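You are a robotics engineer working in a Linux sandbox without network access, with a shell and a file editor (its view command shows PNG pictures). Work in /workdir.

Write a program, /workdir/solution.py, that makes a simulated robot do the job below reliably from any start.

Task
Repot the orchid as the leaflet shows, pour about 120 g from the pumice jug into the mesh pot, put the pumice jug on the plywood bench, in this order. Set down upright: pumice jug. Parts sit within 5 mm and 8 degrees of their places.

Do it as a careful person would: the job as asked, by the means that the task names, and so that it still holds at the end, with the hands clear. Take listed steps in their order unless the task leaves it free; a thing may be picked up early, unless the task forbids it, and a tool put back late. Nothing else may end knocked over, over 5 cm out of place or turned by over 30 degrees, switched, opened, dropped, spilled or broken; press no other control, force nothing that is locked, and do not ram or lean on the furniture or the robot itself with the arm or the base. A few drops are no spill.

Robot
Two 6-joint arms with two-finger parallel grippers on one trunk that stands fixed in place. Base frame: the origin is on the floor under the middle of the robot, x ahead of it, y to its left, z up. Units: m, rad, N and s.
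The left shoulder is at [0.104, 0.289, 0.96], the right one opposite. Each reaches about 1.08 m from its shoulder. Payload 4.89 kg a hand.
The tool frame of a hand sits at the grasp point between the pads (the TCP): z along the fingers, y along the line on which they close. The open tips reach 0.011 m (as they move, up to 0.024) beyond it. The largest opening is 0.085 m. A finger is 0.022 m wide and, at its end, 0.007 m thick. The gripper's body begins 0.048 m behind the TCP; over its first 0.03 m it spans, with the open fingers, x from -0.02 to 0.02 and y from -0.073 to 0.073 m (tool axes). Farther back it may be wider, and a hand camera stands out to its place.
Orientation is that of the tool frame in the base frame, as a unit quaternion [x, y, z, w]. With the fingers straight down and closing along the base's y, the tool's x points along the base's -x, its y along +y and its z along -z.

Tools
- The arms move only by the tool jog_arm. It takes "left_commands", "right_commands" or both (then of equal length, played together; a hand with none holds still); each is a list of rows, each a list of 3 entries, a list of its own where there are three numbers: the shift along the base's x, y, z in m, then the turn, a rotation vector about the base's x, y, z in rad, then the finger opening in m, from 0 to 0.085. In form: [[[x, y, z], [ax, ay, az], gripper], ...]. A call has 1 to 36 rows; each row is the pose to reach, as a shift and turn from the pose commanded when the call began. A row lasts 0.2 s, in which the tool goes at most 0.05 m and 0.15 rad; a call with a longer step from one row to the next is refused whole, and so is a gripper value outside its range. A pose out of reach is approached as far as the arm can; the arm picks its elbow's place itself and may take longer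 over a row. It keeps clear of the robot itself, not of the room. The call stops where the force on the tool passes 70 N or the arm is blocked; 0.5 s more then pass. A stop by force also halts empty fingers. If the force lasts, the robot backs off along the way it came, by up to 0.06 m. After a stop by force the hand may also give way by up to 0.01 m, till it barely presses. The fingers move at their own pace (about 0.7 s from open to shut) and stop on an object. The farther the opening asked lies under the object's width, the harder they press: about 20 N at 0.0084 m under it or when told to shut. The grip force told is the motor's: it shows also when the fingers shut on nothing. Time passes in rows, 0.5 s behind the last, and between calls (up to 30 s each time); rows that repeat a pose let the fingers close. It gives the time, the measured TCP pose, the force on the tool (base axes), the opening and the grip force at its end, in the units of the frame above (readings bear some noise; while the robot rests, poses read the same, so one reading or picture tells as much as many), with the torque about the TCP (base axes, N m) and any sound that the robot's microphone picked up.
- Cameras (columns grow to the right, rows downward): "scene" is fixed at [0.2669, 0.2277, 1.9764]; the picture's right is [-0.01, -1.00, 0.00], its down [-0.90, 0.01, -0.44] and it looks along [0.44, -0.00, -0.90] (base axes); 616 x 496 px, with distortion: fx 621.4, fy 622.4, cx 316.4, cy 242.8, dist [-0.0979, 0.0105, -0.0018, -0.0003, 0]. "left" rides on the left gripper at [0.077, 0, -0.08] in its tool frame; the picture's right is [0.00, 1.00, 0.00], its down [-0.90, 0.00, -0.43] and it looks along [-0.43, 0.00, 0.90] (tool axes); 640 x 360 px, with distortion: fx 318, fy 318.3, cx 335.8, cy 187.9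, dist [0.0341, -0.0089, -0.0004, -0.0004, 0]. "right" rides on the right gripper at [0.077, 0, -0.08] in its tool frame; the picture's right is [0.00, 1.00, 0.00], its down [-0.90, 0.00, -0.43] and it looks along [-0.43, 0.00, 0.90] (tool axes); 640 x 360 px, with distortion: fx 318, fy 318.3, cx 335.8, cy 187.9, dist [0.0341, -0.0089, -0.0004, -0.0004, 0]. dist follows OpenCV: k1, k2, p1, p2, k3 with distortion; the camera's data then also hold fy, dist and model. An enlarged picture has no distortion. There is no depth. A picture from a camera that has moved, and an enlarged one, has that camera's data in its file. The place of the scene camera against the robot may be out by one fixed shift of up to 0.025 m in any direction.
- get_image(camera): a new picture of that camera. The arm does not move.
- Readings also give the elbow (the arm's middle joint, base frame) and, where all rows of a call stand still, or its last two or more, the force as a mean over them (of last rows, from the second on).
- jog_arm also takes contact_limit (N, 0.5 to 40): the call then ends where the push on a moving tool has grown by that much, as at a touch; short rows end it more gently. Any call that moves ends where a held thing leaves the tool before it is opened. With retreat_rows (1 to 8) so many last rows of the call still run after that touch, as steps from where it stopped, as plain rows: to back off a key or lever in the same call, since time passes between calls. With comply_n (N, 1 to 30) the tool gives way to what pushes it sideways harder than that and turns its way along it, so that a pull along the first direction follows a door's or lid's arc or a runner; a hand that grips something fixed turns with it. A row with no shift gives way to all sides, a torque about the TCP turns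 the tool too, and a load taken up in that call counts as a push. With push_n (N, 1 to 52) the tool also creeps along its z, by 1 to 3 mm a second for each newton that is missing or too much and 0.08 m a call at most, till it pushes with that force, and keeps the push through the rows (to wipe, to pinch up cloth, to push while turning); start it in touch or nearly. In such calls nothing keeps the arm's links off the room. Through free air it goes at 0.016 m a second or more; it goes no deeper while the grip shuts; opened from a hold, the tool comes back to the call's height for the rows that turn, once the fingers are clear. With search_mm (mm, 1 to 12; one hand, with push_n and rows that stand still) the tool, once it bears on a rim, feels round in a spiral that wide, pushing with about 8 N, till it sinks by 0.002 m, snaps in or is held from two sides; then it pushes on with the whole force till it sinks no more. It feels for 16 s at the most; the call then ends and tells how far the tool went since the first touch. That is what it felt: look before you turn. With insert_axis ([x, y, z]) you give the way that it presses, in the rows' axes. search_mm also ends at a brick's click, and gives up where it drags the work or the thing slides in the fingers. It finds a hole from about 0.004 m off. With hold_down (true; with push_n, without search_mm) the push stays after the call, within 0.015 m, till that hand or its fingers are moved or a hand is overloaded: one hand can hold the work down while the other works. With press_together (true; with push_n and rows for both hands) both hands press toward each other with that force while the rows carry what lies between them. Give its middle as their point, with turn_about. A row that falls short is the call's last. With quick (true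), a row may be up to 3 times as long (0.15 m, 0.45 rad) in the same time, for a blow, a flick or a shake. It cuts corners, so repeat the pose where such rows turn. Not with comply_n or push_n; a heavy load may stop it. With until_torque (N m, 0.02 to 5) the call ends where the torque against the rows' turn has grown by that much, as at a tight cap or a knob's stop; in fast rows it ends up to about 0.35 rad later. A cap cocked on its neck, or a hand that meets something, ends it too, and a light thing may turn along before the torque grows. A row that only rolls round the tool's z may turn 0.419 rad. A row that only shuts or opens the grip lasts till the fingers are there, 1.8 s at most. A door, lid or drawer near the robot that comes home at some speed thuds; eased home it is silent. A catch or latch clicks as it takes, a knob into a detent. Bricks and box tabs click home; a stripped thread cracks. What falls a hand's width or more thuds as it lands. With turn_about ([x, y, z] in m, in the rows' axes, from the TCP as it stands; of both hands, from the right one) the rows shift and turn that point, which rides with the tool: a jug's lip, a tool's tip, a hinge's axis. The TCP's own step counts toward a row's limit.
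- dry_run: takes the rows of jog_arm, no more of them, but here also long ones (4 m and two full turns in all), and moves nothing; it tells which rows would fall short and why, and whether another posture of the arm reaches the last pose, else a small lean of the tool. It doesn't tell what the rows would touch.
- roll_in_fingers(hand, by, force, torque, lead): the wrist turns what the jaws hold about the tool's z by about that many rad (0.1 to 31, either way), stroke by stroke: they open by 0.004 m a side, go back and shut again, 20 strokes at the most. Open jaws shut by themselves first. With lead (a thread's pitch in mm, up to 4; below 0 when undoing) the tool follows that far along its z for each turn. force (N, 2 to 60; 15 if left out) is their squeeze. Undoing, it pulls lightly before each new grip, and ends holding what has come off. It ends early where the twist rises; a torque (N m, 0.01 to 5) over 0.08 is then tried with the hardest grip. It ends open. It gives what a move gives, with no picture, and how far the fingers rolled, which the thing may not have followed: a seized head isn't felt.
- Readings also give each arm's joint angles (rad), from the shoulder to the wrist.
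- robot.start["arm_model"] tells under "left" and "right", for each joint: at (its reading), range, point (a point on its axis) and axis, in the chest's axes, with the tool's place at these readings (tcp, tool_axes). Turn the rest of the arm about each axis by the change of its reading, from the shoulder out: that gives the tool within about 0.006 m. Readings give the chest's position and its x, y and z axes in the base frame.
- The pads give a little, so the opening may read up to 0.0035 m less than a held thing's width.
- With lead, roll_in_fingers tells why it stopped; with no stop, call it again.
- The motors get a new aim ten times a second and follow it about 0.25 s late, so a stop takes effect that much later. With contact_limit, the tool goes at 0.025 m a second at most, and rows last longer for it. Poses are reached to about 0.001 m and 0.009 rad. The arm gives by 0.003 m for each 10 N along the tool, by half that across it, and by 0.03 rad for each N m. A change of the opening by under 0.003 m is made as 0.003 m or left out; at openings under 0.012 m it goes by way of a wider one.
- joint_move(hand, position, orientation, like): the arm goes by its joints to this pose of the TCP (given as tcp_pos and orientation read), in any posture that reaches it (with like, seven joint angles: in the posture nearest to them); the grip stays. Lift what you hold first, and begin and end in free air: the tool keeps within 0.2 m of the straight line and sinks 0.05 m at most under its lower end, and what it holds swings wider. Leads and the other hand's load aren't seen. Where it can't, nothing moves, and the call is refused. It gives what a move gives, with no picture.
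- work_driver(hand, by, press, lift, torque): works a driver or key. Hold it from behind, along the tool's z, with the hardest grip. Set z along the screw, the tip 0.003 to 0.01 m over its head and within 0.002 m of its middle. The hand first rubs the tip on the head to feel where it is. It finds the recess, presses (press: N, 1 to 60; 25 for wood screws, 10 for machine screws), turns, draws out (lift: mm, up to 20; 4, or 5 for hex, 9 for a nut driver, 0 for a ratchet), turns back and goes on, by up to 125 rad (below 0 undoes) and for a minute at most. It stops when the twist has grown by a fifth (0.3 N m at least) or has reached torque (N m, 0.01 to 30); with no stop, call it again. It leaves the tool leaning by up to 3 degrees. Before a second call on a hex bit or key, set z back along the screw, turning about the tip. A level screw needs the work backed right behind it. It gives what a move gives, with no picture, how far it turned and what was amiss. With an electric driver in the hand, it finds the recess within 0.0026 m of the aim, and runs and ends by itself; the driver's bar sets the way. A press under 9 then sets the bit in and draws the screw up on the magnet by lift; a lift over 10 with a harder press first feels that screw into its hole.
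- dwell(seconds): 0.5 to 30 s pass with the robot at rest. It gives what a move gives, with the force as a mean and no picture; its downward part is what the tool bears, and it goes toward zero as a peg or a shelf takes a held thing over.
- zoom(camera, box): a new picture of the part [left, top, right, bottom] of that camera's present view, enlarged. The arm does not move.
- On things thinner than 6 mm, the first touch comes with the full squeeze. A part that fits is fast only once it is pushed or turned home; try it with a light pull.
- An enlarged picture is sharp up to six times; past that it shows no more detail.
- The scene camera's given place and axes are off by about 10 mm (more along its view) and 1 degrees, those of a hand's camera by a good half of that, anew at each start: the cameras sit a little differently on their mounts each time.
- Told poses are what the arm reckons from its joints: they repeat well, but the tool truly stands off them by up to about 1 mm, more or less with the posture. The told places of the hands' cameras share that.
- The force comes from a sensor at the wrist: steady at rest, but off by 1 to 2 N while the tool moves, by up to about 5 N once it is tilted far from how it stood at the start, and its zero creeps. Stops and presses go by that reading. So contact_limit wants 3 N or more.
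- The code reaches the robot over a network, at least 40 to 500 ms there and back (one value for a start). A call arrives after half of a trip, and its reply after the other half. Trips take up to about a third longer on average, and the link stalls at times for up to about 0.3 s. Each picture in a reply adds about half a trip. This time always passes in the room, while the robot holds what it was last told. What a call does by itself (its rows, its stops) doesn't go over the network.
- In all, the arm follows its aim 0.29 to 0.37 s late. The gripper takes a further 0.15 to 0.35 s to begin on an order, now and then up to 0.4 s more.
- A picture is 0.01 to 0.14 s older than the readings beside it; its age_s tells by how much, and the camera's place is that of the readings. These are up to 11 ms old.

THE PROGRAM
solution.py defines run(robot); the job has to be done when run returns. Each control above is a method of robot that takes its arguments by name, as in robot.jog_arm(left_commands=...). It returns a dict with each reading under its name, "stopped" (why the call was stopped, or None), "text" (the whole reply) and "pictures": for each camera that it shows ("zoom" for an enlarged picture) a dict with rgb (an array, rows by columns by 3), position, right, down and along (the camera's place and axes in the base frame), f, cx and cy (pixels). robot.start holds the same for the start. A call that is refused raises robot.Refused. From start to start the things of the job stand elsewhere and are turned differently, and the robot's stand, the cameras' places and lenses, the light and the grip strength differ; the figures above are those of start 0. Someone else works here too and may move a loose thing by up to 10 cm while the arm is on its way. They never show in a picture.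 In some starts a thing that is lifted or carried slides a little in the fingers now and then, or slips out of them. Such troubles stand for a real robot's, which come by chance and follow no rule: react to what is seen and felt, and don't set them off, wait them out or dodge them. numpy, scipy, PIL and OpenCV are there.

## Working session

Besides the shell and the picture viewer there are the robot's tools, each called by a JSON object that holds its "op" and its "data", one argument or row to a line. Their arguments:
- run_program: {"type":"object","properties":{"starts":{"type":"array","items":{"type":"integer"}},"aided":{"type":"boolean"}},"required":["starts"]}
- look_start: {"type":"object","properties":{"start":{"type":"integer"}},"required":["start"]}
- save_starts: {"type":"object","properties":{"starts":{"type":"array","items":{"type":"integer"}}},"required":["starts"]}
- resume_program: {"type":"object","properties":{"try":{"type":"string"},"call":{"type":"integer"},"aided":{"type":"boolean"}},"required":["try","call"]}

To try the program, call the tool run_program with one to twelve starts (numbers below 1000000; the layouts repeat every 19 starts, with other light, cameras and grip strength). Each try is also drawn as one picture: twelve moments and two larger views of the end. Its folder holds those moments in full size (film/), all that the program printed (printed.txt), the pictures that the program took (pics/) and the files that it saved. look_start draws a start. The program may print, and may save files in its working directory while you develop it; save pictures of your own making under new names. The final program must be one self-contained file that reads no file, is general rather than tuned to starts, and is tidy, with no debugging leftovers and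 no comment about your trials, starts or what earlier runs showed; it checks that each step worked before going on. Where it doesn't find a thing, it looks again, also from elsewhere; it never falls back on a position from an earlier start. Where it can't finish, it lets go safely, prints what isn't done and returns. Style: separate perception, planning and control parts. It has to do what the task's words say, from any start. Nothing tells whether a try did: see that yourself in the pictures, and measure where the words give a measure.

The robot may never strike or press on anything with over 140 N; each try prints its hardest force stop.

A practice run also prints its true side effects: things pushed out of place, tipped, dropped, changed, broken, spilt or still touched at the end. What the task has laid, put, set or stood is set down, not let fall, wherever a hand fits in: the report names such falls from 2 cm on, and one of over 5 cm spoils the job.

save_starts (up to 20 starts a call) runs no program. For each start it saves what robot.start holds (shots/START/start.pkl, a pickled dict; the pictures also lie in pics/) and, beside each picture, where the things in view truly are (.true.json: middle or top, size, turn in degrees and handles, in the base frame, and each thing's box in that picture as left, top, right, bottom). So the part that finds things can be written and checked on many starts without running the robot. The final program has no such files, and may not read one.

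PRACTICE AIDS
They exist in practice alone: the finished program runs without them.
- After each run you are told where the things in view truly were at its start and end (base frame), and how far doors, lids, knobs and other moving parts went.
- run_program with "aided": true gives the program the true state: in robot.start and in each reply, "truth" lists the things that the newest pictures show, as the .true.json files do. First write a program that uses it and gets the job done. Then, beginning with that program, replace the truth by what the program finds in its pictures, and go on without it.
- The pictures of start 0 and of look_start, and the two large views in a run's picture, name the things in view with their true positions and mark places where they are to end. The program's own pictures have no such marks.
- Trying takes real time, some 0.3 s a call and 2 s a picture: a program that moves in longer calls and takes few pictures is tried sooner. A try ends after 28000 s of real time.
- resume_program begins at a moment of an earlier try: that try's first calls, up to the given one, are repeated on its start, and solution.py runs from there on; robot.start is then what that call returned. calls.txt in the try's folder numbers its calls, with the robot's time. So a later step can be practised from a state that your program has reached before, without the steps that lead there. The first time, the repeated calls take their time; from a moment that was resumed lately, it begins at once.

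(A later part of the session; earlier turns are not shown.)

```bash
cd /workdir; cat src/c_perception*
```

```text
# ======================================================================================
# Perception
# ======================================================================================

@dataclass(frozen=True)
class Looks:
    marks: tuple                  # rows of a colour, whether it shows there (1 or -1), and points
    sides: tuple = ()             # further marks, which move when the thing is turned
    edges: np.ndarray = None      # sharp edges, as dashes
    shaft: tuple = ()             # a round body: radius and height at its lower and upper end
    wobble: float = 0.0           # how far it may lean where it stands
    hidden: float = -1.0          # height up to which it stands in a hole
    enough: float = 0.55          # support with which it counts as seen


def slot_edges(across, along):
    corners = np.array([(across, along, 0), (-across, along, 0), (-across, -along, 0), (across, -along, 0)])
    return chain(*apply(TAG_SLOT @ at(MESH_HEIGHT * Z), corners[[0, 1, 2, 3, 0]]))


def disc(radius, height):
    return np.vstack([circle(radius, height, 10), circle(radius / 2, height, 5)])


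def leaf_margins():
    """Both margins of the orchid's outer leaves, each given by its tip and three bends a side in mm."""
    leaves = np.array([
        ((-94, 23, 254), (-56, 23, 228), (-36, 19, 194), (-24, 11, 147), (-69, 7, 241), (-45, 0, 206), (-22, 0, 135)),
        ((-73, -5, 187), (-50, 5, 174), (-38, 5, 160), (-32, 5, 140), (-59, -10, 179), (-44, -11, 163), (-29, -10, 129)),
        ((81, 7, 235), (59, 12, 209), (45, 14, 188), (29, 11, 146), (53, 3, 226), (33, -1, 197), (21, 0, 147)),
        ((73, -6, 186), (58, 2, 177), (44, 6, 162), (32, 7, 133), (51, -10, 177), (43, -7, 163), (34, -4, 134))])
    curve = np.vander(np.linspace(0.1, 3, 14), 4) @ inv(np.vander(range(4)))
    return curve @ leaves[:, [[0, 1, 2, 3], [0, 4, 5, 6]]] / 1000


LOOKS = {
    COVER: Looks((("blue", 1, disc(0.064, 0.115)), ("blue", -1, circle(0.086, 0.115, 12))),
                 edges=ring(COVER_RIM, COVER_HEIGHT, 80)),
    RISER: Looks(
        (("grey", 1, np.vstack([circle(0.045, 0.02, 18), circle(0.003, 0.02, 6)])),
         ("wood", 1, np.vstack([circle(0.06, 0.02, 12), circle(0.03, 0.02, 13)]))),
        edges=np.vstack([ring(0.047, 0.02, 36), ring(0.043, 0.02, 36), ring(0.047, 0, 24)] + [
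            apply(turn(Z, spoke), chain((0.012, y, 0.02), (0.04, y, 0.02), step=0.007))
            for spoke in range(0, 360, 60) for y in (0.0015, -0.0015)])),
    MESH: Looks(
        (("dark", 1, disc(0.052, 0.105)), ("dark", -1, circle(0.078, 0.105, 14)),
         ("blue", -1, disc(0.05, 0.105))),
        edges=np.vstack([ring(MESH_RIM, 0.105, 44), ring(0.0604, 0.105, 28),
                         slot_edges(0.0045, 0.0135), slot_edges(0.0025, 0.011)]
                        + [ring(radius, 0.105, 12, spot(CANE_TUBE)) for radius in (0.0073, 0.0048)]
                        + [ring(radius, 0.105, 12, spot(GAUGE_TUBE)) for radius in (0.0098, 0.0075)])),
    CONE: Looks((("green", 1, np.vstack([disc(0.02, 0.004), line(0.01 * Z, 0.046 * Z, 0.007)])),
                 ("green", -1, circle(0.031, 0, 14))),
                edges=np.vstack([ring(0.024, 0.0035, 40), ring(0.005, 0.048, 16)])),
    ORCHID: Looks((("green", 1, line(0.085 * Z, 0.2 * Z, 0.01)),),
                  (("green", 1, leaf_margins().mean(1)[:, 2::2].reshape(-1, 3)),),
                  np.vstack([dashes(margin) for leaf in leaf_margins() for margin in leaf]), wobble=2),
    CANE: Looks((("green", 1, line(0.04 * Z, 0.197 * Z, 0.008)),
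                 ("green", -1, np.vstack([circle(0.018, z, 6) for z in (0.06, 0.12, 0.18)]))),
                edges=np.vstack([ring(0.0035, z, 10) for z in (0, 0.2)]), shaft=((0.0035, 0), (0.0035, 0.2)),
                wobble=2, hidden=0.035, enough=0.72),
    GAUGE: Looks((("wood", -1, line(0.035 * Z, 0.075 * Z, 0.004)),),
                 edges=np.vstack([ring(0.006, z, 10) for z in (0, 0.066, 0.075, 0.084)]),
                 shaft=((0.006, 0), (0.006, 0.085)), wobble=1.5, hidden=0.03),
    TAG: Looks((("yellow", 1, line(0.04 * Z, 0.087 * Z, 0.004)),),
               (("yellow", 1, np.vstack([line((0, y, 0.04), (0, y, 0.087), 0.008) for y in (-0.007, 0.007)])),),
               chain((0, -0.009, 0), (0, -0.009, 0.09), (0, 0.009, 0.09), (0, 0.009, 0), (0, -0.009, 0),
                     step=0.003), wobble=1.5, hidden=0.032, enough=0.68),
    JUG: Looks(
        (("grey", 1, np.vstack([disc(0.03, 0.03), disc(0.03, 0.06)])),
         ("grey", -1, np.vstack([circle(0.06, 0, 14), circle(0.055, 0.125, 14)]))),
        (("grey", 1, line((0.05, 0, 0.103), (0.072, 0, 0.098), 0.004)),
         ("grey", -1, np.array([(0.07, -0.02, 0.1), (0.07, 0.02, 0.1), (0.088, -0.012, 0.1), (0.088, 0.012, 0.1)]))),
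        np.vstack([ring(JUG_RIM, JUG_HEIGHT, 40), ring(0.04, JUG_HEIGHT, 40), ring(0.039, 0, 24)] + [
            chain((0.047, y, 0.103), (0.066, y, 0.102), (0.073, y, 0.097), step=0.004)
            for y in (-0.0055, 0.0055)]), ((0.039, 0.002), (0.0425, 0.12))),
}


COVER_TOP = Looks((), edges=np.vstack([ring(radius, COVER_HEIGHT, 60) for radius in (COVER_RIM, 0.0705)]))
JUG_TOP = Looks((), edges=np.vstack([ring(radius, JUG_HEIGHT, 60) for radius in (JUG_RIM, 0.04)]))
JUG_SIDE = Looks((), shaft=LOOKS[JUG].shaft, edges=np.vstack([
    ring(JUG_RIM, JUG_HEIGHT, 30), ring(0.039, 0, 20),
    chain((0.045, 0, 0.032), (0.062, 0, 0.0385), (0.0675, 0, 0.045), (0.0685, 0, 0.075)),
    chain((0.045, 0, 0.02), (0.068, 0, 0.029), (0.0775, 0, 0.038), (0.0795, 0, 0.05), (0.0795, 0, 0.075))]))


def finger_corners(tool, opening):
    """The corners of four convex pieces that cover the fingers."""
    pad = ((-0.001, 0.001), (0.008, 0.001), (0.015, -0.02), (0.015, -0.04), (-0.001, -0.04))
    link = ((-0.001, -0.036), (0.022, -0.034), (0.036, -0.05), (0.036, -0.06), (-0.01, -0.06))
    return [apply(tool, np.array([(x, side * (opening / 2 + y), finger_tip(opening) + z)
                                  for x in (-width, width) for y, z in piece]))
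            for side in (1, -1) for piece, width in ((pad, 0.012), (link, 0.018))]


def plays(spread=0.0, rise=0.0, tilt=0.0, yaw=0.0):
    """How far a pose may be off: its shift and turn along and about the three axes."""
    return np.array([spread, spread, rise, *np.radians([tilt, tilt, yaw])])


class Camera:
    """What is learnt about a camera: the error of its mount, and the colour that wood has in it."""

    def __init__(self):
        self.mount, self.wood = np.eye(4), np.log([190.0, 162.0, 125.0])


class View:
    """A picture, with the corners of the fingers that may show in it."""

    def __init__(self, picture, camera, fingers=()):
        self.camera, self.fingers, self.maps = camera, fingers, {}
        self.light = np.log(np.float32(picture["rgb"]) + 8)
        self.size = np.array(self.light.shape[1::-1])
        self.told = rigid(picture["position"], Rotation.from_matrix(
            np.column_stack([picture[axis] for axis in ("right", "down", "along")])).as_rotvec())
        self.focal = np.array([picture["f"], picture.get("fy", picture["f"])])
        self.centre = np.array([picture["cx"], picture["cy"]])
        self.lens = picture.get("dist", np.zeros(5))

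    @property
    def pose(self):
        return self.told @ self.camera.mount

    def project(self, points):
        inverse = inv(self.pose)
        local = inverse[:3, :3] @ points.reshape(-1, 3).T + inverse[:3, 3:]
        x, y = np.clip(local[:2] / np.maximum(local[2], 1e-3), -1.5, 1.5)
        k1, k2, p1, p2, _ = self.lens
        r2 = x * x + y * y
        gain = 1 + r2 * (k1 + r2 * k2) + 2 * (p1 * y + p2 * x)
        pixels = np.array([x * gain + p2 * r2, y * gain + p1 * r2]) * self.focal[:, None] + self.centre[:, None]
        return pixels.T.reshape(*points.shape[:-1], 2)

    def scale(self, points):
        """Pixels to the metre at the points."""
        return self.focal[0] / np.maximum(apply(inv(self.pose), points)[..., 2], 0.02)

    def box(self, points):
        """The part of the picture that takes in the points."""
        pixels = self.project(points)
        half = self.size * np.clip(((np.ptp(pixels, axis=0) + 36) / self.size).max(), 1 / 5, 1) / 2
        middle = np.clip((pixels.min(0) + pixels.max(0)) / 2, half, self.size - half)
        return np.r_[middle - half, middle + half].astype(int).tolist()

    @cached_property
    def clear(self):
        """One where the picture shows something other than the fingers."""
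        mask = np.pad(np.ones(self.size[::-1] - 6, np.float32), 3)
        for corners in self.fingers:
            cv2.fillConvexPoly(mask, cv2.convexHull(np.int32(self.project(corners))), 0)
        return mask

    @cached_property
    def tones(self):
        """The picture with the colour given back that its bright parts have lost."""
        smooth = cv2.GaussianBlur(self.light, (0, 0), 0.7)
        grey = smooth.mean(-1, keepdims=True)
        return np.float32(grey + (smooth - grey) / np.interp(np.exp(grey), (150, 210, 245), (1, 0.8, 0.48)))

    @cached_property
    def glaring(self):
        """Where the picture has the cream colour of wood that is too bright for the camera."""
        red, green, blue = cv2.split(np.exp(cv2.GaussianBlur(self.light, (0, 0), 0.7)))
        return (red > 255) & (green - blue > 34) & (blue > 165)

    def colour(self, name, blur):
        """From 1 where the picture has that colour to -1 where it has not."""
        if (name, blur) not in self.maps:
            red, green, blue = cv2.split((self.tones - np.float32(self.camera.wood)) * ~self.glaring[..., None])
            warm, verdant, bright = red - blue, green - red, (red + green + blue) / 3
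            margins = {"wood": (warm + 0.16, 0.4 - warm, 0.13 - verdant, verdant + 0.15, bright + 1.2),
                       "grey": (-0.15 - warm, warm + 0.45, 0.2 - verdant, (bright + 0.9) / 4),
                       "dark": ((-0.5 - bright) / 4,),
                       "blue": (-0.6 - warm, blue - green - 0.3),
                       "green": (verdant - 0.19, green - blue + 0.08),
                       "yellow": (green - blue - 0.45, 0.12 - verdant, verdant + 0.2)}[name]
            shown = np.clip(np.min(margins, 0) / 0.04, -1, 1) * self.clear
            self.maps[name, blur] = cv2.GaussianBlur(shown, (0, 0), blur)
        return self.maps[name, blur]

    def grain(self, blur):
        """The direction across edges as a complex number of twice its angle, near 1 for clear ones."""
        if blur not in self.maps:
            smooth = cv2.GaussianBlur(self.light, (0, 0), max(0.7, blur / 2))
            slope = cv2.Sobel(smooth, cv2.CV_32F, 1, 0) + 1j * cv2.Sobel(smooth, cv2.CV_32F, 0, 1)
            grain = (slope ** 2).sum(-1)
            grain *= self.clear / (np.sqrt(abs(grain)) + 1e-6) / (np.sqrt(abs(grain)) + 0.4 / blur ** 0.5)
            self.maps[blur] = cv2.GaussianBlur(grain.real, (0, 0), blur) + 1j * cv2.GaussianBlur(grain.imag, (0, 0), blur)
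        return self.maps[blur]

    def trace(self, strokes, reach):
        """Where the picture's edges pass the strokes: pixels, their normals, and which were found."""
        start, end = np.moveaxis(self.project(strokes), 1, 0)
        along = (end - start) / np.maximum(norm(end - start, axis=1, keepdims=True), 1e-9)
        across = along[:, ::-1] * [1, -1]
        reach = max(1.5, reach * np.median(self.scale(strokes[:, 0])))
        ways = np.arange(-reach - 1, reach + 1.1, 0.5)
        pixels = (start + ways[:, None, None] * across) + np.arange(-2, 3)[:, None, None, None] * along
        smooth = cv2.GaussianBlur(self.light, (0, 0), 0.7)
        profile = np.mean([cv2.remap(smooth, np.float32(band), None, cv2.INTER_CUBIC) for band in pixels], 0)
        step = norm(profile[2:] - profile[:-2], axis=-1)
        peak, each = step[1:-1].argmax(0) + 1, np.arange(len(strokes))
        before, top, after = step[peak - 1, each], step[peak, each], step[peak + 1, each]
        way = ways[peak + 1] + 0.25 * (before - after) / np.minimum(before - 2 * top + after, -1e-6)
        found = (top > np.maximum(np.maximum(before, after), 0.03)) & (pick(self.clear, start) > 0.5)
        return start + way[:, None] * across, across, found


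def pick(image, pixels):
    """The image's values at the pixels, and zero outside it."""
    return map_coordinates(image, [pixels[..., 1], pixels[..., 0]], order=1)


def outline(looks, poses, view):
    """The edges that a thing at each of the poses shows to a view, as strokes in the base frame."""
    shapes = [(poses, looks.edges)]
    if looks.shaft:
        low, high = (radius * X + height * Z for radius, height in looks.shaft)
        x, y, _ = apply(inv(poses), spot(view.pose))[:, 0].T
        for side in (1, -1):
            flank = np.arctan2(y, x) + side * np.arccos(np.minimum(1, low[0] / np.hypot(x, y)))
            shapes.append((poses @ rigids(np.outer(flank, np.r_[0, 0, 0, Z])), chain(low, high, step=norm(high - low) / 20)))
    points = [apply(frames, strokes[strokes[:, 0, 2] > looks.hidden].reshape(-1, 3)) for frames, strokes in shapes]
    return np.hstack(points).reshape(len(poses), -1, 2, 3)


def blur_for(view, pose, width):
    """A width at the thing in pixels, in steps of half an octave so that the maps can be kept."""
    return float(2 ** (np.round(2 * np.log2(max(0.7, width * view.scale(spot(pose))))) / 2))


def colour_score(looks, views, poses, width):
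    """How well the colours agree with a thing at each pose, from -1 to 1; the worst mark counts most."""
    scores = []
    for name, sign, points in looks.marks + looks.sides:
        agreed, shown = 0, 0.5
        for view in views:
            pixels = view.project(apply(poses, points))
            agreed += sign * pick(view.colour(name, blur_for(view, poses[len(poses) // 2], width)), pixels).mean(-1)
            shown += pick(view.clear, pixels).mean(-1)
        scores.append(agreed / shown)
    return (np.min(scores, 0) + np.mean(scores, 0)) / 2 if scores else np.zeros(len(poses))


def edge_score(looks, views, poses, width):
    """How well the pictures' edges agree with a thing at each pose, from -1 to 1."""
    scores = []
    for view in views:
        start, end = np.moveaxis(view.project(outline(looks, poses, view)), 2, 0)
        along = (end - start) @ [1, 1j] + 1e-9
        grain = pick(view.grain(blur_for(view, poses[0], width)), start)
        scores.append(-(grain * (along.conj() / abs(along)) ** 2).real.mean(-1))
    return np.mean(scores, 0)


def match(looks, views, poses, width):
    return colour_score(looks, views, poses, width) / 4 + edge_score(looks, views, poses, width)


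def misses(view, strokes, traced):
    """How far the strokes lie from the edges that were traced for them, in units of the noise."""
    pixels, across, found = traced
    noise = np.maximum(0.4, 0.0004 * view.scale(strokes[:, 0]))
    return (np.sum((view.project(strokes[:, 0]) - pixels) * across, 1) / noise)[found]


def fit(looks, views, guess, play, pivot=np.eye(4)):
    """A thing's pose near the guess, and the share of its features that the views bear out.

    The play counts in the frame of the pivot, which is given in the frame of the thing."""
    random = np.random.default_rng(0)
    posed = lambda changes: guess @ pivot @ rigids(changes * play) @ inv(pivot)
    best = np.zeros((1, 6))
    for shrink, width in ((1, 0.002), (0.5, 0.002), (0.3, 0.0014), (0.15, 0.001), (0.08, 0.0007), (0.04, 0.0007)):
        tries = np.vstack([best, random.choice(best, 500) + shrink * random.normal(size=(500, 6))])
        scores = match(looks, views, posed(tries), width) - 0.002 * np.sum(tries ** 2, 1)
        best = tries[np.argsort(-scores)[:20]]
    change = best[0]
    strokes = lambda change: [outline(looks, posed(change[None]), view)[0] for view in views]
    errors = lambda change: np.concatenate(list(map(misses, views, strokes(change), traces)))

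    def costs(change):
        error = errors(change)
        return np.r_[np.sign(error) * np.sqrt(np.log1p(error ** 2) * 30 / max(len(error), 1)), change]

    for reach in (0.0012, 0.0008):
        traces = [view.trace(shape, reach) for view, shape in zip(views, strokes(change))]
        change = least_squares(costs, change, xtol=1e-3, ftol=1e-3).x
    shown = sum(pick(view.clear, view.project(shape[:, 0])).sum() for view, shape in zip(views, strokes(change)))
    return posed(change[None])[0], np.sum(abs(errors(change)) < 1.5) / max(shown, 20)


def in_batches(score, looks, views, poses):
    """Coarse scores of many poses, worked out a few at a time to save memory."""
    batches = np.array_split(poses, 1 + len(poses) // 500)
    return np.concatenate([score(looks, views, batch, 0.003) for batch in batches])


def turned(poses, angles):
    return (poses[..., None, :, :] @ np.array([turn(Z, angle) for angle in angles])).reshape(-1, 4, 4)


def around(middle, radius, step=0.006):
    """A level grid of places to search."""
    ways = np.arange(-radius, radius + 0.001, min(step, radius / 4))
    return np.array([middle + (x, y, 0) for x in ways for y in ways])


def find(looks, period, views, places):
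    """The likeliest pose of a thing that stands upright near one of the places, and its support."""
    poses = rigids(np.c_[places, 0 * places])
    for score, count in ((colour_score, 1200), (match, 120)):
        if len(poses) > count:
            poses = poses[np.argsort(-in_batches(score, replace(looks, sides=()), views, poses))[:count]]
    poses = turned(poses, range(0, period, 15))
    scores, found = in_batches(match, looks, views, poses), []
    for _ in range(4 if len(places) > 1000 else 2):
        pose = poses[scores.argmax()]
        scores[(norm(spot(poses) - spot(pose), axis=1) < 0.02) & (poses[:, :3, 0] @ pose[:3, 0] > 0)] = -1
        for spread in (0.005, 0.003):
            turns = turned(at([*spot(pose)[:2], places[0, 2]]), range(0, period, 2))
            pose, support = fit(looks, views, turns[match(looks, views, turns, 0.0014).argmax()],
                                plays(spread, 0.001, looks.wobble, 3))
        found.append((match(looks, views, pose[None], 0.001)[0], pose, support))
    for view in views:
        view.maps.clear()
    return max(found, key=lambda row: row[0])[1:]


def bare(part, **changes):
    """The looks of a thing away from the bench, where only its edges can be relied on."""
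    return replace(LOOKS[part], marks=(), sides=(), **changes)


def held_pose(part, view, tool, held):
    """Where a thing sits in the tool frame: the pads let it slide and swing, but only along them."""
    up = held[:3, 2] * [1, 0, 1]
    pads = rigid(0.015 * Z, np.arctan2(up[0], up[2]) * Y)
    play = np.r_[0.0015, 0.0007, 0.004, np.radians([1, 2.5, 1])]
    pose, support = fit(bare(part, hidden=-1), [view], tool @ held, play, inv(held) @ pads)
    return inv(tool) @ pose, support


def hanging_pose(view, tool, held):
    """Where the jug hangs in the tool frame, from a view of its side; its handle lies between the pads."""
    pose, support = fit(JUG_SIDE, [view], tool @ held, np.r_[0.006, 0.006, 0.007, np.radians([0, 5, 0])],
                        at(HANDLE_CORNER))
    seen, eye = inv(tool) @ pose, apply(inv(tool), spot(view.pose))
    sight = eye - apply(seen, JUG_HEIGHT / 2 * Z)
    return at(-sight * seen[1, 3] / sight[1]) @ seen, support


def align(view, cover):
    """Corrects the place of a camera that stays where it is, by the cover pot; False if that is not seen."""
    for spread in (0.012, 0.006):
        pose, support = fit(COVER_TOP, [view], cover, plays(spread, spread))
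        if support < 0.25:
            return False
        view.camera.mount = inv(view.told) @ at(spot(cover) - spot(pose)) @ view.pose
    return True


def calibrate(camera, sightings, places):
    """Corrects the camera's mount from views of things with a rim, and gives their better places."""
    parts = list(dict.fromkeys(part for part, _ in sightings))
    tops = {part: part.surface[:, 2].max() * Z for part in parts}
    for play in (plays(0.008, 0.009, yaw=3), plays(0.002, 0.002, yaw=2)):
        seen = []
        for part, view in sightings:
            pose, support = fit(LOOKS[part], [view], places[part], play)
            if support > 0.45:
                seen.append((parts.index(part), view.told, apply(inv(view.pose) @ pose, tops[part])))

        def errors(values):
            mount, middles = rigid(values[:3], values[3:6]), values[6:].reshape(-1, 3)
            pairs = [(apply(inv(told @ mount), middles[k]), local) for k, told, local in seen]
            return np.r_[np.ravel([(*(a[:2] / a[2] - b[:2] / b[2]) / 0.001, (a[2] / b[2] - 1) / 0.01)
                                   for a, b in pairs]), (values - start) / 0.02]

        start = np.r_[np.zeros(6), np.ravel([apply(places[part], tops[part]) for part in parts])]
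        values = least_squares(errors, start, loss="soft_l1", x_scale=0.001).x
        camera.mount = rigid(values[:3], values[3:6])
        places = {part: at(middle - tops[part], yaw_of(places[part]))
                  for part, middle in zip(parts, values[6:].reshape(-1, 3))}
    return places


def survey_bench(views, height, places):
    """The bench's front edge, left edge and top, and points on whatever else may stand on it.

    Space is free where any view sees wood through it, but what bears something up is a wooden rack."""
    xs, ys, zs = np.arange(0.3, 1.3, 0.012), np.arange(-0.5, 0.8, 0.012), height + np.arange(0, 0.26, 0.012)
    cells = np.stack(np.meshgrid(xs, ys, zs, indexing="ij"), -1)
    wood, explained = np.zeros((2, *cells.shape[:3]), bool)
    other = np.zeros(wood.shape)
    for view in views:
        pixels, eye = view.project(cells), spot(view.pose)
        depth = np.zeros(view.size[::-1], np.float32)
        for part, pose in places.items():
            points = apply(pose, part.surface)
            shape = cv2.fillConvexPoly(0 * depth, cv2.convexHull(np.int32(view.project(points))),
                                       norm(points - eye, axis=1).max() + 0.01)
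            depth = np.maximum(depth, cv2.dilate(shape, np.ones((9, 9))))
        shown = pick(view.colour("wood", 1.0), pixels)
        wood |= shown > 0.3
        other += shown < -0.3
        explained |= pick(depth, pixels) > norm(cells - eye, axis=-1)
    top = cv2.morphologyEx(np.uint8(wood[..., 0]), cv2.MORPH_OPEN, np.ones((3, 3))) > 0
    front = np.percentile(xs[top.argmax(0)][top.any(0)], 30)
    left = np.percentile(ys[::-1][top[:, ::-1].argmax(1)][top.any(1)], 70)
    unknown = ~wood & ~explained
    on_racks = unknown & (other >= 3) & (zs < height + 0.07)
    racks = np.logical_or.accumulate(on_racks[..., ::-1], axis=2)[..., ::-1]
    solid = np.logical_and.accumulate(unknown | racks, axis=2)
    solid &= (cells > (front + 0.04, -np.inf, height)).all(-1) & (cells[..., 1] < left - 0.03)
    return np.array([front, left, height]), cells[solid]


def balance(camera, views):
    """Learns the colour that wood has in the camera, from views of the bench."""
    for _ in range(3):
        samples = [view.tones[(view.colour("wood", 1.0) > 0.5) & ~view.glaring] for view in views]
        camera.wood = np.median(np.vstack(samples), 0)
        for view in views:
            view.maps.clear()


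def pumice_level(views, jugs):
    """The mean height of the pumice in the jug, from views into it while it leans different ways.

    The views may be out by some centimetres, so each is set right by the jug's rim."""
    shifts = np.array([at(place) for place in around(np.zeros(3), 0.024, 0.002)])
    shift = shifts[sum(edge_score(JUG_TOP, [view], shifts @ jug, 0.002) for view, jug in zip(views, jugs)).argmax()]
    across = np.arange(-0.033, 0.0331, 0.0006)
    heights = np.arange(0.005, JUG_HEIGHT, 0.001)
    cells = np.stack(np.meshgrid(across, across, heights), -1)
    layers = []
    for view, jug in zip(views, jugs):
        pose, support = fit(JUG_TOP, [view], shift @ jug, plays(0.002, 0.015))
        if support < 0.4:
            raise Failed("the jug's rim is not to be seen")
        light = view.light.mean(-1)
        layers.append(pick(cv2.GaussianBlur(light, (0, 0), 0.8) - cv2.GaussianBlur(light, (0, 0), 6),
                           view.project(apply(pose, cells))))
    pooled = lambda values: cv2.GaussianBlur(values, (0, 0), 4)
    mismatch = pooled(np.var(layers, 0)) / (pooled(np.mean(np.square(layers), 0)) + 1e-4)
    inside = norm(cells[:, :, 0, :2], axis=-1) < 0.03
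    found = np.sort(heights[mismatch.argmin(-1)][inside])
    return found[len(found) // 10:-len(found) // 10].mean()
```

```bash
cd /workdir; cat src/d_planning* src/e_control*
```

```text
# ======================================================================================
# Planning
# ======================================================================================

FAR = 0.03
TRUNK = 0.2
SHOULDERS = np.array([0.18, 0.55, 0.93])
ARM_RADIUS = 0.044
OVERHANG = 0.06
STEEPEST, ROCK = 98, 40
ROCKING = ROCK * np.interp(range(23), (0, 5, 6, 16, 17, 22), (0, 1, 1, -1, -1, 0))


@lru_cache(maxsize=None)
def hand_spheres(opening):
    """Rows of (x, y, z, radius) in the tool frame that cover the gripper and its camera."""
    half = opening / 2
    tip = finger_tip(opening)
    swing = 0.8 * (1 - opening / 0.085) - 0.12
    knuckle = (0.0306 + 0.0317 * np.cos(swing), -0.0835 + 0.0317 * np.sin(swing))
    joint = (half + 0.0255, tip - 0.051)
    bars = (((half + 0.0035, tip - 0.0035), (half + 0.0035, tip - 0.0035), 0.0075, 0.0035),
            ((half + 0.0035, tip - 0.0035), (half + 0.0035, tip - 0.0035), 0.0, 0.0035),
            ((half + 0.0055, tip - 0.012), (half + 0.0065, tip - 0.036), 0.005, 0.0055),
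            ((half + 0.015, tip - 0.046), joint, 0.007, 0.007),
            (joint, knuckle, 0.007, 0.007),
            ((half + 0.0075, tip - 0.0445), (0.0132, -0.0775), 0.013, 0.0065))
    rows = {(x, side * y, z, radius) for start, end, offset, radius in bars
            for y, z in line(start, end, 0.013) for x in (offset, -offset) for side in (1, -1)}
    body = [(0, y, -0.068, 0.02) for y in (-0.015, 0.015)]
    body += [(0, 0, -z, 0.041) for z in np.arange(0.1, 0.22, 0.025)]
    body += [(0.083, 0, -0.092, 0.021), (0.052, 0, -0.1, 0.016), (-0.044, 0, -0.095, 0.021)]
    return np.array(sorted(rows) + body)


class Kinematics:
    """Closed-form postures of one arm, elbow up; the right arm mirrors the left."""

    def __init__(self, start, side):
        model = start["arm_model"][side]
        point, axis = np.array(model["point"]), np.array(model["axis"])
        self.base = np.array(start["chest position"]) + point[0]
        self.mirror = np.array([1, 1 if side == "left" else -1, 1])
        self.limits = np.delete(np.array(model["range"]), 2, axis=0)
        across = axis[1]
        self.upper, self.lower = (norm(np.cross(point[b] - point[a], across))
                                  for a, b in ((1, 3), (3, 4)))
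        self.offset = abs((point[5] - point[0]) @ across)
        self.wrist = abs((point[6] - point[4]) @ axis[5])
        self.hand = abs((np.array(model["tcp"]) - point[5]) @ axis[6])

    def solve(self, poses):
        """Joint angles, spare reach (negative: none) and spheres on the arm, for each pose."""
        tool_x, tool_z = poses[..., :3, 0] * self.mirror, poses[..., :3, 2] * self.mirror
        centre = (spot(poses) - self.base) * self.mirror - self.hand * tool_z
        aside = np.clip(self.offset / norm(centre[..., :2], axis=-1), 0, 1)
        swing = np.arctan2(centre[..., 1], centre[..., 0]) + np.arcsin(aside)
        out = np.stack([np.cos(swing), np.sin(swing), 0 * swing], -1)
        across = np.cross(Z, out)
        dot = lambda a, b: np.sum(a * b, -1)
        pitch = np.arctan2(dot(tool_z, out), -tool_z[..., 2])
        link = out * np.cos(pitch)[..., None] + Z * np.sin(pitch)[..., None]
        wrist = centre - self.wrist * link + self.offset * across
        span = norm(wrist, axis=-1)
        bend = np.arccos(np.clip((span ** 2 - self.upper ** 2 - self.lower ** 2)
                                 / (2 * self.upper * self.lower), -1, 1))
        raised = np.arctan2(dot(wrist, out), wrist[..., 2]) - np.arctan2(
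            self.lower * np.sin(bend), self.upper + self.lower * np.cos(bend))
        side = np.arcsin(np.clip(dot(tool_z, across), -1, 1))
        roll = np.arctan2(dot(np.cross(link, tool_x), tool_z), -dot(link, tool_x))
        joints = np.stack([-swing, raised, bend, raised + bend + pitch, np.pi / 2 + side, roll], -1)
        slack = np.minimum(joints - self.limits[:, 0], self.limits[:, 1] - joints).min(-1)
        spare = np.min([self.upper + self.lower - 0.004 - span, (slack - 0.05) / 5,
                        (1.15 - abs(side)) / 5, (raised + 0.5) / 5], axis=0)
        elbow = self.upper * (out * np.sin(raised)[..., None] + Z * np.cos(raised)[..., None])
        balls = [centre - 0.02 * tool_z] + [centre - way * link for way in (-0.012, 0.05, 0.112)]
        balls += [wrist + way * across for way in (-0.12, -0.075, -0.03, 0.02)]
        balls += [wrist + share * (elbow - wrist) for share in np.linspace(0.1, 1, 9)]
        return joints, spare, np.stack(balls, -2) * self.mirror + self.base


class Space:
    """What stands in the way: surface points, the bench top and the robot's own body."""

    def __init__(self, arm, bench, clouds):
        self.arm, self.bench = arm, bench
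        self.tree = cKDTree(np.vstack(clouds))

    def gaps(self, points, radii, bench=True):
        gap = self.tree.query(points, distance_upper_bound=FAR + np.max(radii))[0] - radii
        if bench:
            below = np.maximum(points[..., 2] - self.bench[2], 0)
            before = np.maximum(self.bench[0] - points[..., 0], 0)
            beside = self.bench[1] + OVERHANG - points[..., 1]
            gap = np.minimum(gap, np.minimum(np.hypot(below, before), beside) - radii)
        return np.minimum(gap.min(-1), FAR)

    def clearance(self, poses, opening, load=None):
        """Least distance of the hand, the arm and a load from everything else, for each pose."""
        hand = hand_spheres(opening)
        points, arm = apply(poses, hand[:, :3]), self.arm.solve(poses)[2]
        gap = np.minimum(self.gaps(points, hand[:, 3]), self.gaps(arm, ARM_RADIUS))
        bulk = points[..., -10:, None, :] - arm[..., None, 7:13, :]
        gap = np.minimum(gap, norm(bulk, axis=-1).min((-1, -2)) - 0.095)
        body = np.minimum(norm(arm[..., :2], axis=-1) - TRUNK, norm(np.maximum(abs(arm) - SHOULDERS, 0), axis=-1))
        gap = np.minimum(gap, body[..., :12].min(-1) - ARM_RADIUS)
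        if load is not None:
            gap = np.minimum(gap, self.gaps(apply(poses, load), 0.004))
        return gap

    def strain(self, paths):
        """Cost of reaching along each path: infinite where the arm cannot follow it."""
        joints, spare, _ = self.arm.solve(paths)
        jump = abs(np.diff(joints, axis=-2)).max((-1, -2), initial=0)
        least = spare.min(-1)
        return np.where((least < 0) | (jump > 1), np.inf, np.maximum(0, 1 - least / 0.03) ** 2)

    def price(self, paths, opening, least=0.001):
        """Cost of short ways close to things: their strain, and more the tighter they are."""
        cost = self.strain(paths)
        able = np.isfinite(cost)
        if able.any():
            gap = self.clearance(paths[able], opening).min(-1)
            cost[able] += np.where(gap < least, np.inf, 4 * np.maximum(0, 1 - gap / 0.015) ** 2)
        return cost

    def attitude(self, pose):
        """A tool orientation as its swing from straight down and its yaw, unwound as the wrist is."""
        axis = np.cross(-Z, pose[:3, 2])
        swing = axis / max(norm(axis), 1e-9) * np.arccos(np.clip(-pose[2, 2], -1, 1))
        facing = bearing(spot(pose) - self.arm.base)
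        middle = facing + np.degrees(self.arm.solve(pose)[0][5]) * self.arm.mirror[1]
        return np.r_[swing, middle + wrap(yaw_of(rigid(rotvec=-swing) @ pose @ DOWN) - middle)]

    def path(self, stops, attitudes, pivot):
        """Poses that take the pivot, a point in the tool frame, straight from stop to stop."""
        rows = np.c_[stops, attitudes]
        scale = np.array([0.015] * 3 + [0.08] * 3 + [4.5])
        rows = np.vstack([np.linspace(a, b, 1 + max(1, int(norm((b - a) / scale))), endpoint=False)
                          for a, b in zip(rows, rows[1:])] + [rows[-1]])
        poses = np.tile(np.eye(4), (len(rows), 1, 1))
        poses[:, :3, :3] = (Rotation.from_rotvec(rows[:, 3:6]) * Rotation.from_rotvec(
            np.radians(rows[:, 6:]) * Z)).as_matrix() @ DOWN[:3, :3]
        poses[:, :3, 3] = rows[:, :3] - poses[:, :3, :3] @ pivot
        return poses

    def route(self, start, end, opening, load=None, pivot=np.zeros(3)):
        """The cheapest of a family of paths that go up, across and down; None if all are blocked."""
        a, b = apply(start, pivot), apply(end, pivot)
        first, last = self.attitude(start), self.attitude(end)
        ends = self.clearance(np.array([start, end]), opening, load)
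        aside = toward(bearing(b - a) + 90)
        options = [(norm(b - a), 0, np.array([a, a, (a + b) / 2, b, b]))]
        for rise, pull, bow, share in product((0, 0.03, 0.06, 0.1, 0.15, 0.2, 0.27), (0, 0.05, 0.12, 0.22),
                                              (0, 0.06, -0.06, 0.13, -0.13), (0, 0.4)):
            top = max(a[2], b[2]) + rise
            up, over = [np.r_[p[:2], top] - pull * toward(bearing(p - self.arm.base)) for p in (a, b)]
            stops = np.array([a, up, (up + over) / 2 + bow * aside, over, b])
            length = norm(np.diff(stops, axis=0), axis=1).sum()
            options.append((length + 0.1 * share + abs(bow), share, stops))
        best, cheapest = None, np.inf
        for length, share, stops in sorted(options, key=lambda option: option[0]):
            if length >= cheapest:
                break
            poses = self.path(stops, [first + (last - first) * part
                                      for part in (0, share, 0.5, 1 - share, 1)], pivot)
            if not np.isfinite(self.strain(poses[3:])):
                continue
            away = [norm(spot(poses) + poses[:, :3, :3] @ pivot - stop, axis=1) for stop in (a, b)]
            wish = np.min([np.full(len(poses), FAR)] + [gap + way / 2 for gap, way in zip(ends, away)], 0)
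            gap = self.clearance(poses, opening, load)
            cost = length + 40 * np.maximum(0, wish - gap).max()
            if (gap > np.minimum(wish - 0.002, 0.008)).all() and cost < cheapest:
                best, cheapest = poses, cost
        return best


def viewpoints(space, blockers, camera, target, distance, heading, slant, spin=0, used=()):
    """Tool poses that aim the hand's camera at target, the nearest to the wish first.

    The camera looks toward heading, slant away from straight down, and is rolled by spin.
    It keeps out of line with the camera places already used, so that the views add to each other."""
    overhead = turn(Z, -90) @ DOWN
    changes = np.array(list(product((0, 20, -20, 45, -45, 80, -80, 110, -110), (0, 10, -10, 20, 30),
                                    (0, 40, -40, 90, -90), (0, 0.05))))
    eyes = np.array([at(target, heading + swing) @ turn(Y, -slant - tip)
                     @ at((distance + back) * Z, spin + roll) @ overhead
                     for swing, tip, roll, back in changes])
    tools = eyes @ inv(camera)
    sight = target + (spot(eyes) - target)[:, None] * np.linspace(0.1, 1, 19)[:, None]
    cost = (abs(changes) @ [1 / 40, 1 / 15, 1 / 90, 8] + space.price(tools[:, None], 0.085, 0.02)
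            + 6 * (1 - blockers.gaps(sight, 0.0, bench=False) / FAR))
    for eye in used:
        cost += 12 * np.maximum(0, np.cos(2 * np.radians(heading + changes[:, 0] - bearing(target - eye))))
    return [tools[k] for k in np.argsort(cost)[:8] if np.isfinite(cost[k])]


@dataclass
class Transfer:
    """Tool poses for moving a thing: in to the grip, up, down into its place, and away."""
    part: Part
    held: np.ndarray      # the thing in the tool frame
    goal: np.ndarray
    approach: np.ndarray
    lift: np.ndarray
    entry: np.ndarray
    retreat: np.ndarray

    def undone(self):
        """The transfer that takes the thing back to where it stood."""
        return replace(self, goal=self.lift[0] @ self.held, entry=self.lift[::-1], retreat=self.approach[::-1])

    def regripped(self, held):
        """The transfer for a thing that sits in the hand otherwise than planned."""
        change = self.held @ inv(held)
        return Transfer(self.part, held, self.goal, *(
            path @ change for path in (self.approach, self.lift, self.entry, self.retreat)))


def leaning(poses, moves, axis, angles):
    """Paths on which poses move straight by a vector, while they lean about their own origin."""
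    shares = np.linspace(0, 1, 7)
    paths = np.array([turn(axis, angle) for angle in np.interp(shares, (0, 1), angles)])
    paths = paths @ poses[..., None, :, :]
    paths[..., :3, 3] = spot(poses)[..., None, :] + moves[..., None, :] * shares[:, None]
    return paths


def plan_end(space, part, pose, height, opening):
    """For each turn and grasp of a thing at pose: the cost, the hand's way out, and its way up."""
    turns = np.array([turn(Z, angle) for angle in range(0, 360, part.period)])
    tools = turns[:, None] @ np.array([grasp.tool for grasp in part.grasps])
    backs = np.array([grasp.back for grasp in part.grasps]) @ (pose @ turns)[:, :3, :3].transpose(0, 2, 1)
    axis = toward(bearing(space.arm.base - spot(pose)) + 90)
    itself = Space(space.arm, space.bench, [apply(pose, part.surface)])
    best = np.full(tools.shape[:2], np.inf)
    outs, ups = np.zeros((2, *best.shape, 7, 4, 4))
    for lean in part.leans:
        up = leaning(pose, height * Z, axis, lean) @ tools[:, :, None]
        out = leaning(up[:, :, 0], backs, axis, (0, lean[1] - lean[0]))
        cost = space.price(out, opening) + space.price(up, part.held[1]) + sum(lean) / 8
        able = np.isfinite(cost)
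        if able.any():
            cost[able] += np.where(itself.clearance(out[able], opening).min(-1) < -0.004, np.inf, 0)
        better = cost < best
        best[better], outs[better], ups[better] = cost[better], out[better], up[better]
    return best, outs, ups


def plan_transfers(space, part, pose, goals):
    """Yields ways to move a thing to one of the (pose, cost) goals, the cheapest first."""
    taking, approaches, lifts = plan_end(space, part, pose, part.lift, part.opening)
    taking += [grasp.cost for grasp in part.grasps]
    able = np.flatnonzero(np.isfinite(taking).any(0))
    taken, found = replace(part, grasps=[part.grasps[k] for k in able]), []
    for goal, extra in goals if len(able) else ():
        placing, retreats, entries = plan_end(space, taken, goal, part.entry, part.release)
        for first, (last, column) in product(range(len(taking)), np.argwhere(np.isfinite(placing))):
            k, spin = able[column], (last - first) * part.period
            swing = abs(wrap(yaw_of(goal) + spin - yaw_of(pose)))
            found.append((taking[first, k] + placing[last, column] + extra + swing / 300, first, k,
                          goal @ turn(Z, spin), entries[last, column], retreats[last, column]))
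    offered = Counter()
    for cost, first, k, goal, up, out in sorted(found, key=lambda row: row[0]):
        offered[k] += 1
        if np.isfinite(cost) and offered[k] <= 3:
            yield Transfer(part, inv(turn(Z, first * part.period) @ part.grasps[k].tool), goal,
                           approaches[first, k][::-1], lifts[first, k], up[::-1], out)


def load_points(part, held):
    """A sparse cover of a held thing, in the tool frame."""
    _, first = np.unique(np.round(part.surface / 0.012), axis=0, return_index=True)
    return apply(held, part.surface[first])


def free_places(space, part, cover):
    """Places with room all round on the bench in front of the cover pot, each with a cost for tightness."""
    places = np.array([[space.bench[0] + x, cover[1, 3] + y, space.bench[2]]
                       for x in (0.09, 0.115, 0.14, 0.18, 0.22) for y in np.arange(-0.32, 0.05, 0.03)])
    room = space.tree.query(places + 0.02 * Z)[0] - np.percentile(norm(part.surface[:, :2], axis=1), 75)
    return [(place, 40 * max(0, 0.05 - gap)) for place, gap in zip(places, room) if gap > 0.03]


def detours(space, part, pose, seat):
    """Goals on the way for a thing that cannot be taken to its seat in one go."""
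    if part == MESH:
        yield [(seat @ turn(Z, angle), abs(angle) / 100) for angle in (30, -30, 60, -60, 100, -100)]
    if not part.foot:
        near = np.array([space.bench[0] + 0.15, seat[1, 3] - 0.1, space.bench[2]])
        places = sorted(free_places(space, part, seat), key=lambda pair: pair[1] + 3 * norm(pair[0] - near))
        yield [(at(place, yaw_of(pose) + angle), cost) for place, cost in places[:3]
               for angle in ((0, 50, -50) if part.period == 360 else (0,))]


def tipped(pot, tilt, roll):
    """The jug tipped over the gap in front of the orchid, and rolled about its own axis."""
    lip = spot(pot) + [-0.046, -0.004, MESH_HEIGHT + np.interp(tilt, (45, 65, 85), (0.045, 0.028, 0.012))]
    return at(lip) @ turn(Y, tilt) @ at([-JUG_RIM, 0, -JUG_HEIGHT]) @ turn(Z, roll)


def pouring_roll(space, pot, tool):
    """The cost of a whole pour with the tool at that place on the jug, and the best mean roll for it."""
    rolls = np.arange(150, 211, 10)
    stages = [(45, 0), (60, 0), (80, 0), (80, ROCK), (STEEPEST, ROCK), (STEEPEST, 0), (STEEPEST, -ROCK), (80, -ROCK)]
    jugs = np.array([[tipped(pot, tilt, roll + rock) for tilt, rock in stages] for roll in rolls])
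    return min(zip(space.price(jugs @ tool, 0.012) + abs(rolls - 180) / 20, rolls))


def pouring_jug(space, pot):
    """The jug with those grasps of its handle with which the arm can go through a pour."""
    grasps = [replace(grasp, cost=pouring_roll(space, pot, grasp.tool)[0]) for grasp in JUG_BY_HANDLE.grasps]
    if all(np.isinf(grasp.cost) for grasp in grasps):
        raise Failed("there is no room to pour")
    return replace(JUG_BY_HANDLE, grasps=[grasp for grasp in grasps if np.isfinite(grasp.cost)])


def taking_cost(space, part, pose):
    return np.min(plan_end(space, part, pose, part.lift, part.opening)[0] + [grasp.cost for grasp in part.grasps])


def jug_stations(space, jug, cover):
    """Poses of the jug in which its handle can be taken for pouring, the best first."""
    stations = []
    for (place, cost), aside in product(free_places(space, jug, cover), (-40, -20, 0, 20, 40)):
        station = at(place, bearing(space.arm.base - place) + aside)
        stations.append((station, cost + abs(aside) / 80 + taking_cost(space, jug, station)))
    return sorted((station for station in stations if np.isfinite(station[1])), key=lambda pair: pair[1])[:8]


def pouring_tilts(level, missing):
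    """The tilts for a round of pouring: a full jug is eased in, and the last grams come a few at a time."""
    count = round(np.interp(missing, (5, 9, 17, 26, 60, 120), (1, 2, 3, 3.6, 6, 9.4)))
    tilt = np.interp(level - missing / 2 / GRAMS_A_METRE, (0.012, 0.03), (96.5, 93))
    return np.minimum(tilt, np.interp(level, (0.045, 0.07), (93, 87), left=tilt) + 2 * np.arange(count))


def swayed(jug, angle):
    """The jug leant to one side, about the grip on its handle."""
    return jug @ at(HANDLE_CORNER) @ turn(X, angle) @ at(-HANDLE_CORNER)


# ======================================================================================
# Control
# ======================================================================================

class Arm:
    """One arm with its gripper and camera. Rows count from the pose last commanded, so that is kept."""

    def __init__(self, robot, side):
        self.robot, self.side, self.reading = robot, side, robot.start
        self.aim, self.opening = self.pose(), 0.085
        self.kinematics, self.camera = Kinematics(robot.start, side), Camera()
        self.finder = View(robot.start["pictures"][side], self.camera)
        self.lens = inv(self.pose()) @ self.finder.told

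    def pose(self):
        swing = Rotation.from_quat(self.reading[f"{self.side}_orientation"]).as_rotvec()
        return rigid(self.reading[f"{self.side}_tcp_pos"], swing)

    def width(self):
        return self.reading[f"{self.side}_grip_width"]

    def holds(self, part):
        return self.opening == part.squeeze and part.held[0] <= self.width() <= part.held[1]

    def play(self, poses, **options):
        """One row for each pose; False if the arm was stopped or fell short."""
        for first in range(0, len(poses), 36):
            batch = poses[first:first + 36]
            rows = [[(spot(pose) - spot(self.aim)).tolist(), rotvec(self.aim, pose).tolist(),
                     self.opening] for pose in batch]
            try:
                self.reading = self.robot.jog_arm(**{f"{self.side}_commands": rows}, **options)
            except self.robot.Refused as refusal:
                raise Failed(f"a move was refused: {refusal}") from refusal
            self.aim = batch[-1]
            if self.reading["stopped"] or norm(spot(self.pose()) - spot(self.aim)) > 0.006:
                self.aim = self.pose()
                return False
        return True

    def follow(self, poses, step=0.04, angle=4.8, **options):
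        return self.play(resample([self.aim, *poses], step, angle) + [poses[-1]], **options)

    def travel(self, poses, angle=4.8):
        """Follows poses through free air."""
        if not self.follow(poses, angle=angle):
            raise Failed(f"the arm did not get through ({self.reading['stopped'] or 'it fell short'})")

    def feel(self, poses, step=0.005):
        """Follows poses slowly; False if it touched something on the way."""
        return self.follow(poses, step, contact_limit=4)

    def grip(self, opening):
        self.opening = opening
        self.play([self.aim] * 3)

    def picture(self, points=None):
        """A picture from the hand's camera, enlarged to the points if there are any."""
        if points is None:
            picture = self.robot.get_image(camera=self.side)["pictures"][self.side]
        else:
            self.finder.told = self.pose() @ self.lens
            picture = self.robot.zoom(camera=self.side, box=self.finder.box(points))["pictures"]["zoom"]
        return View(picture, self.camera, finger_corners(self.pose(), self.width()))
```

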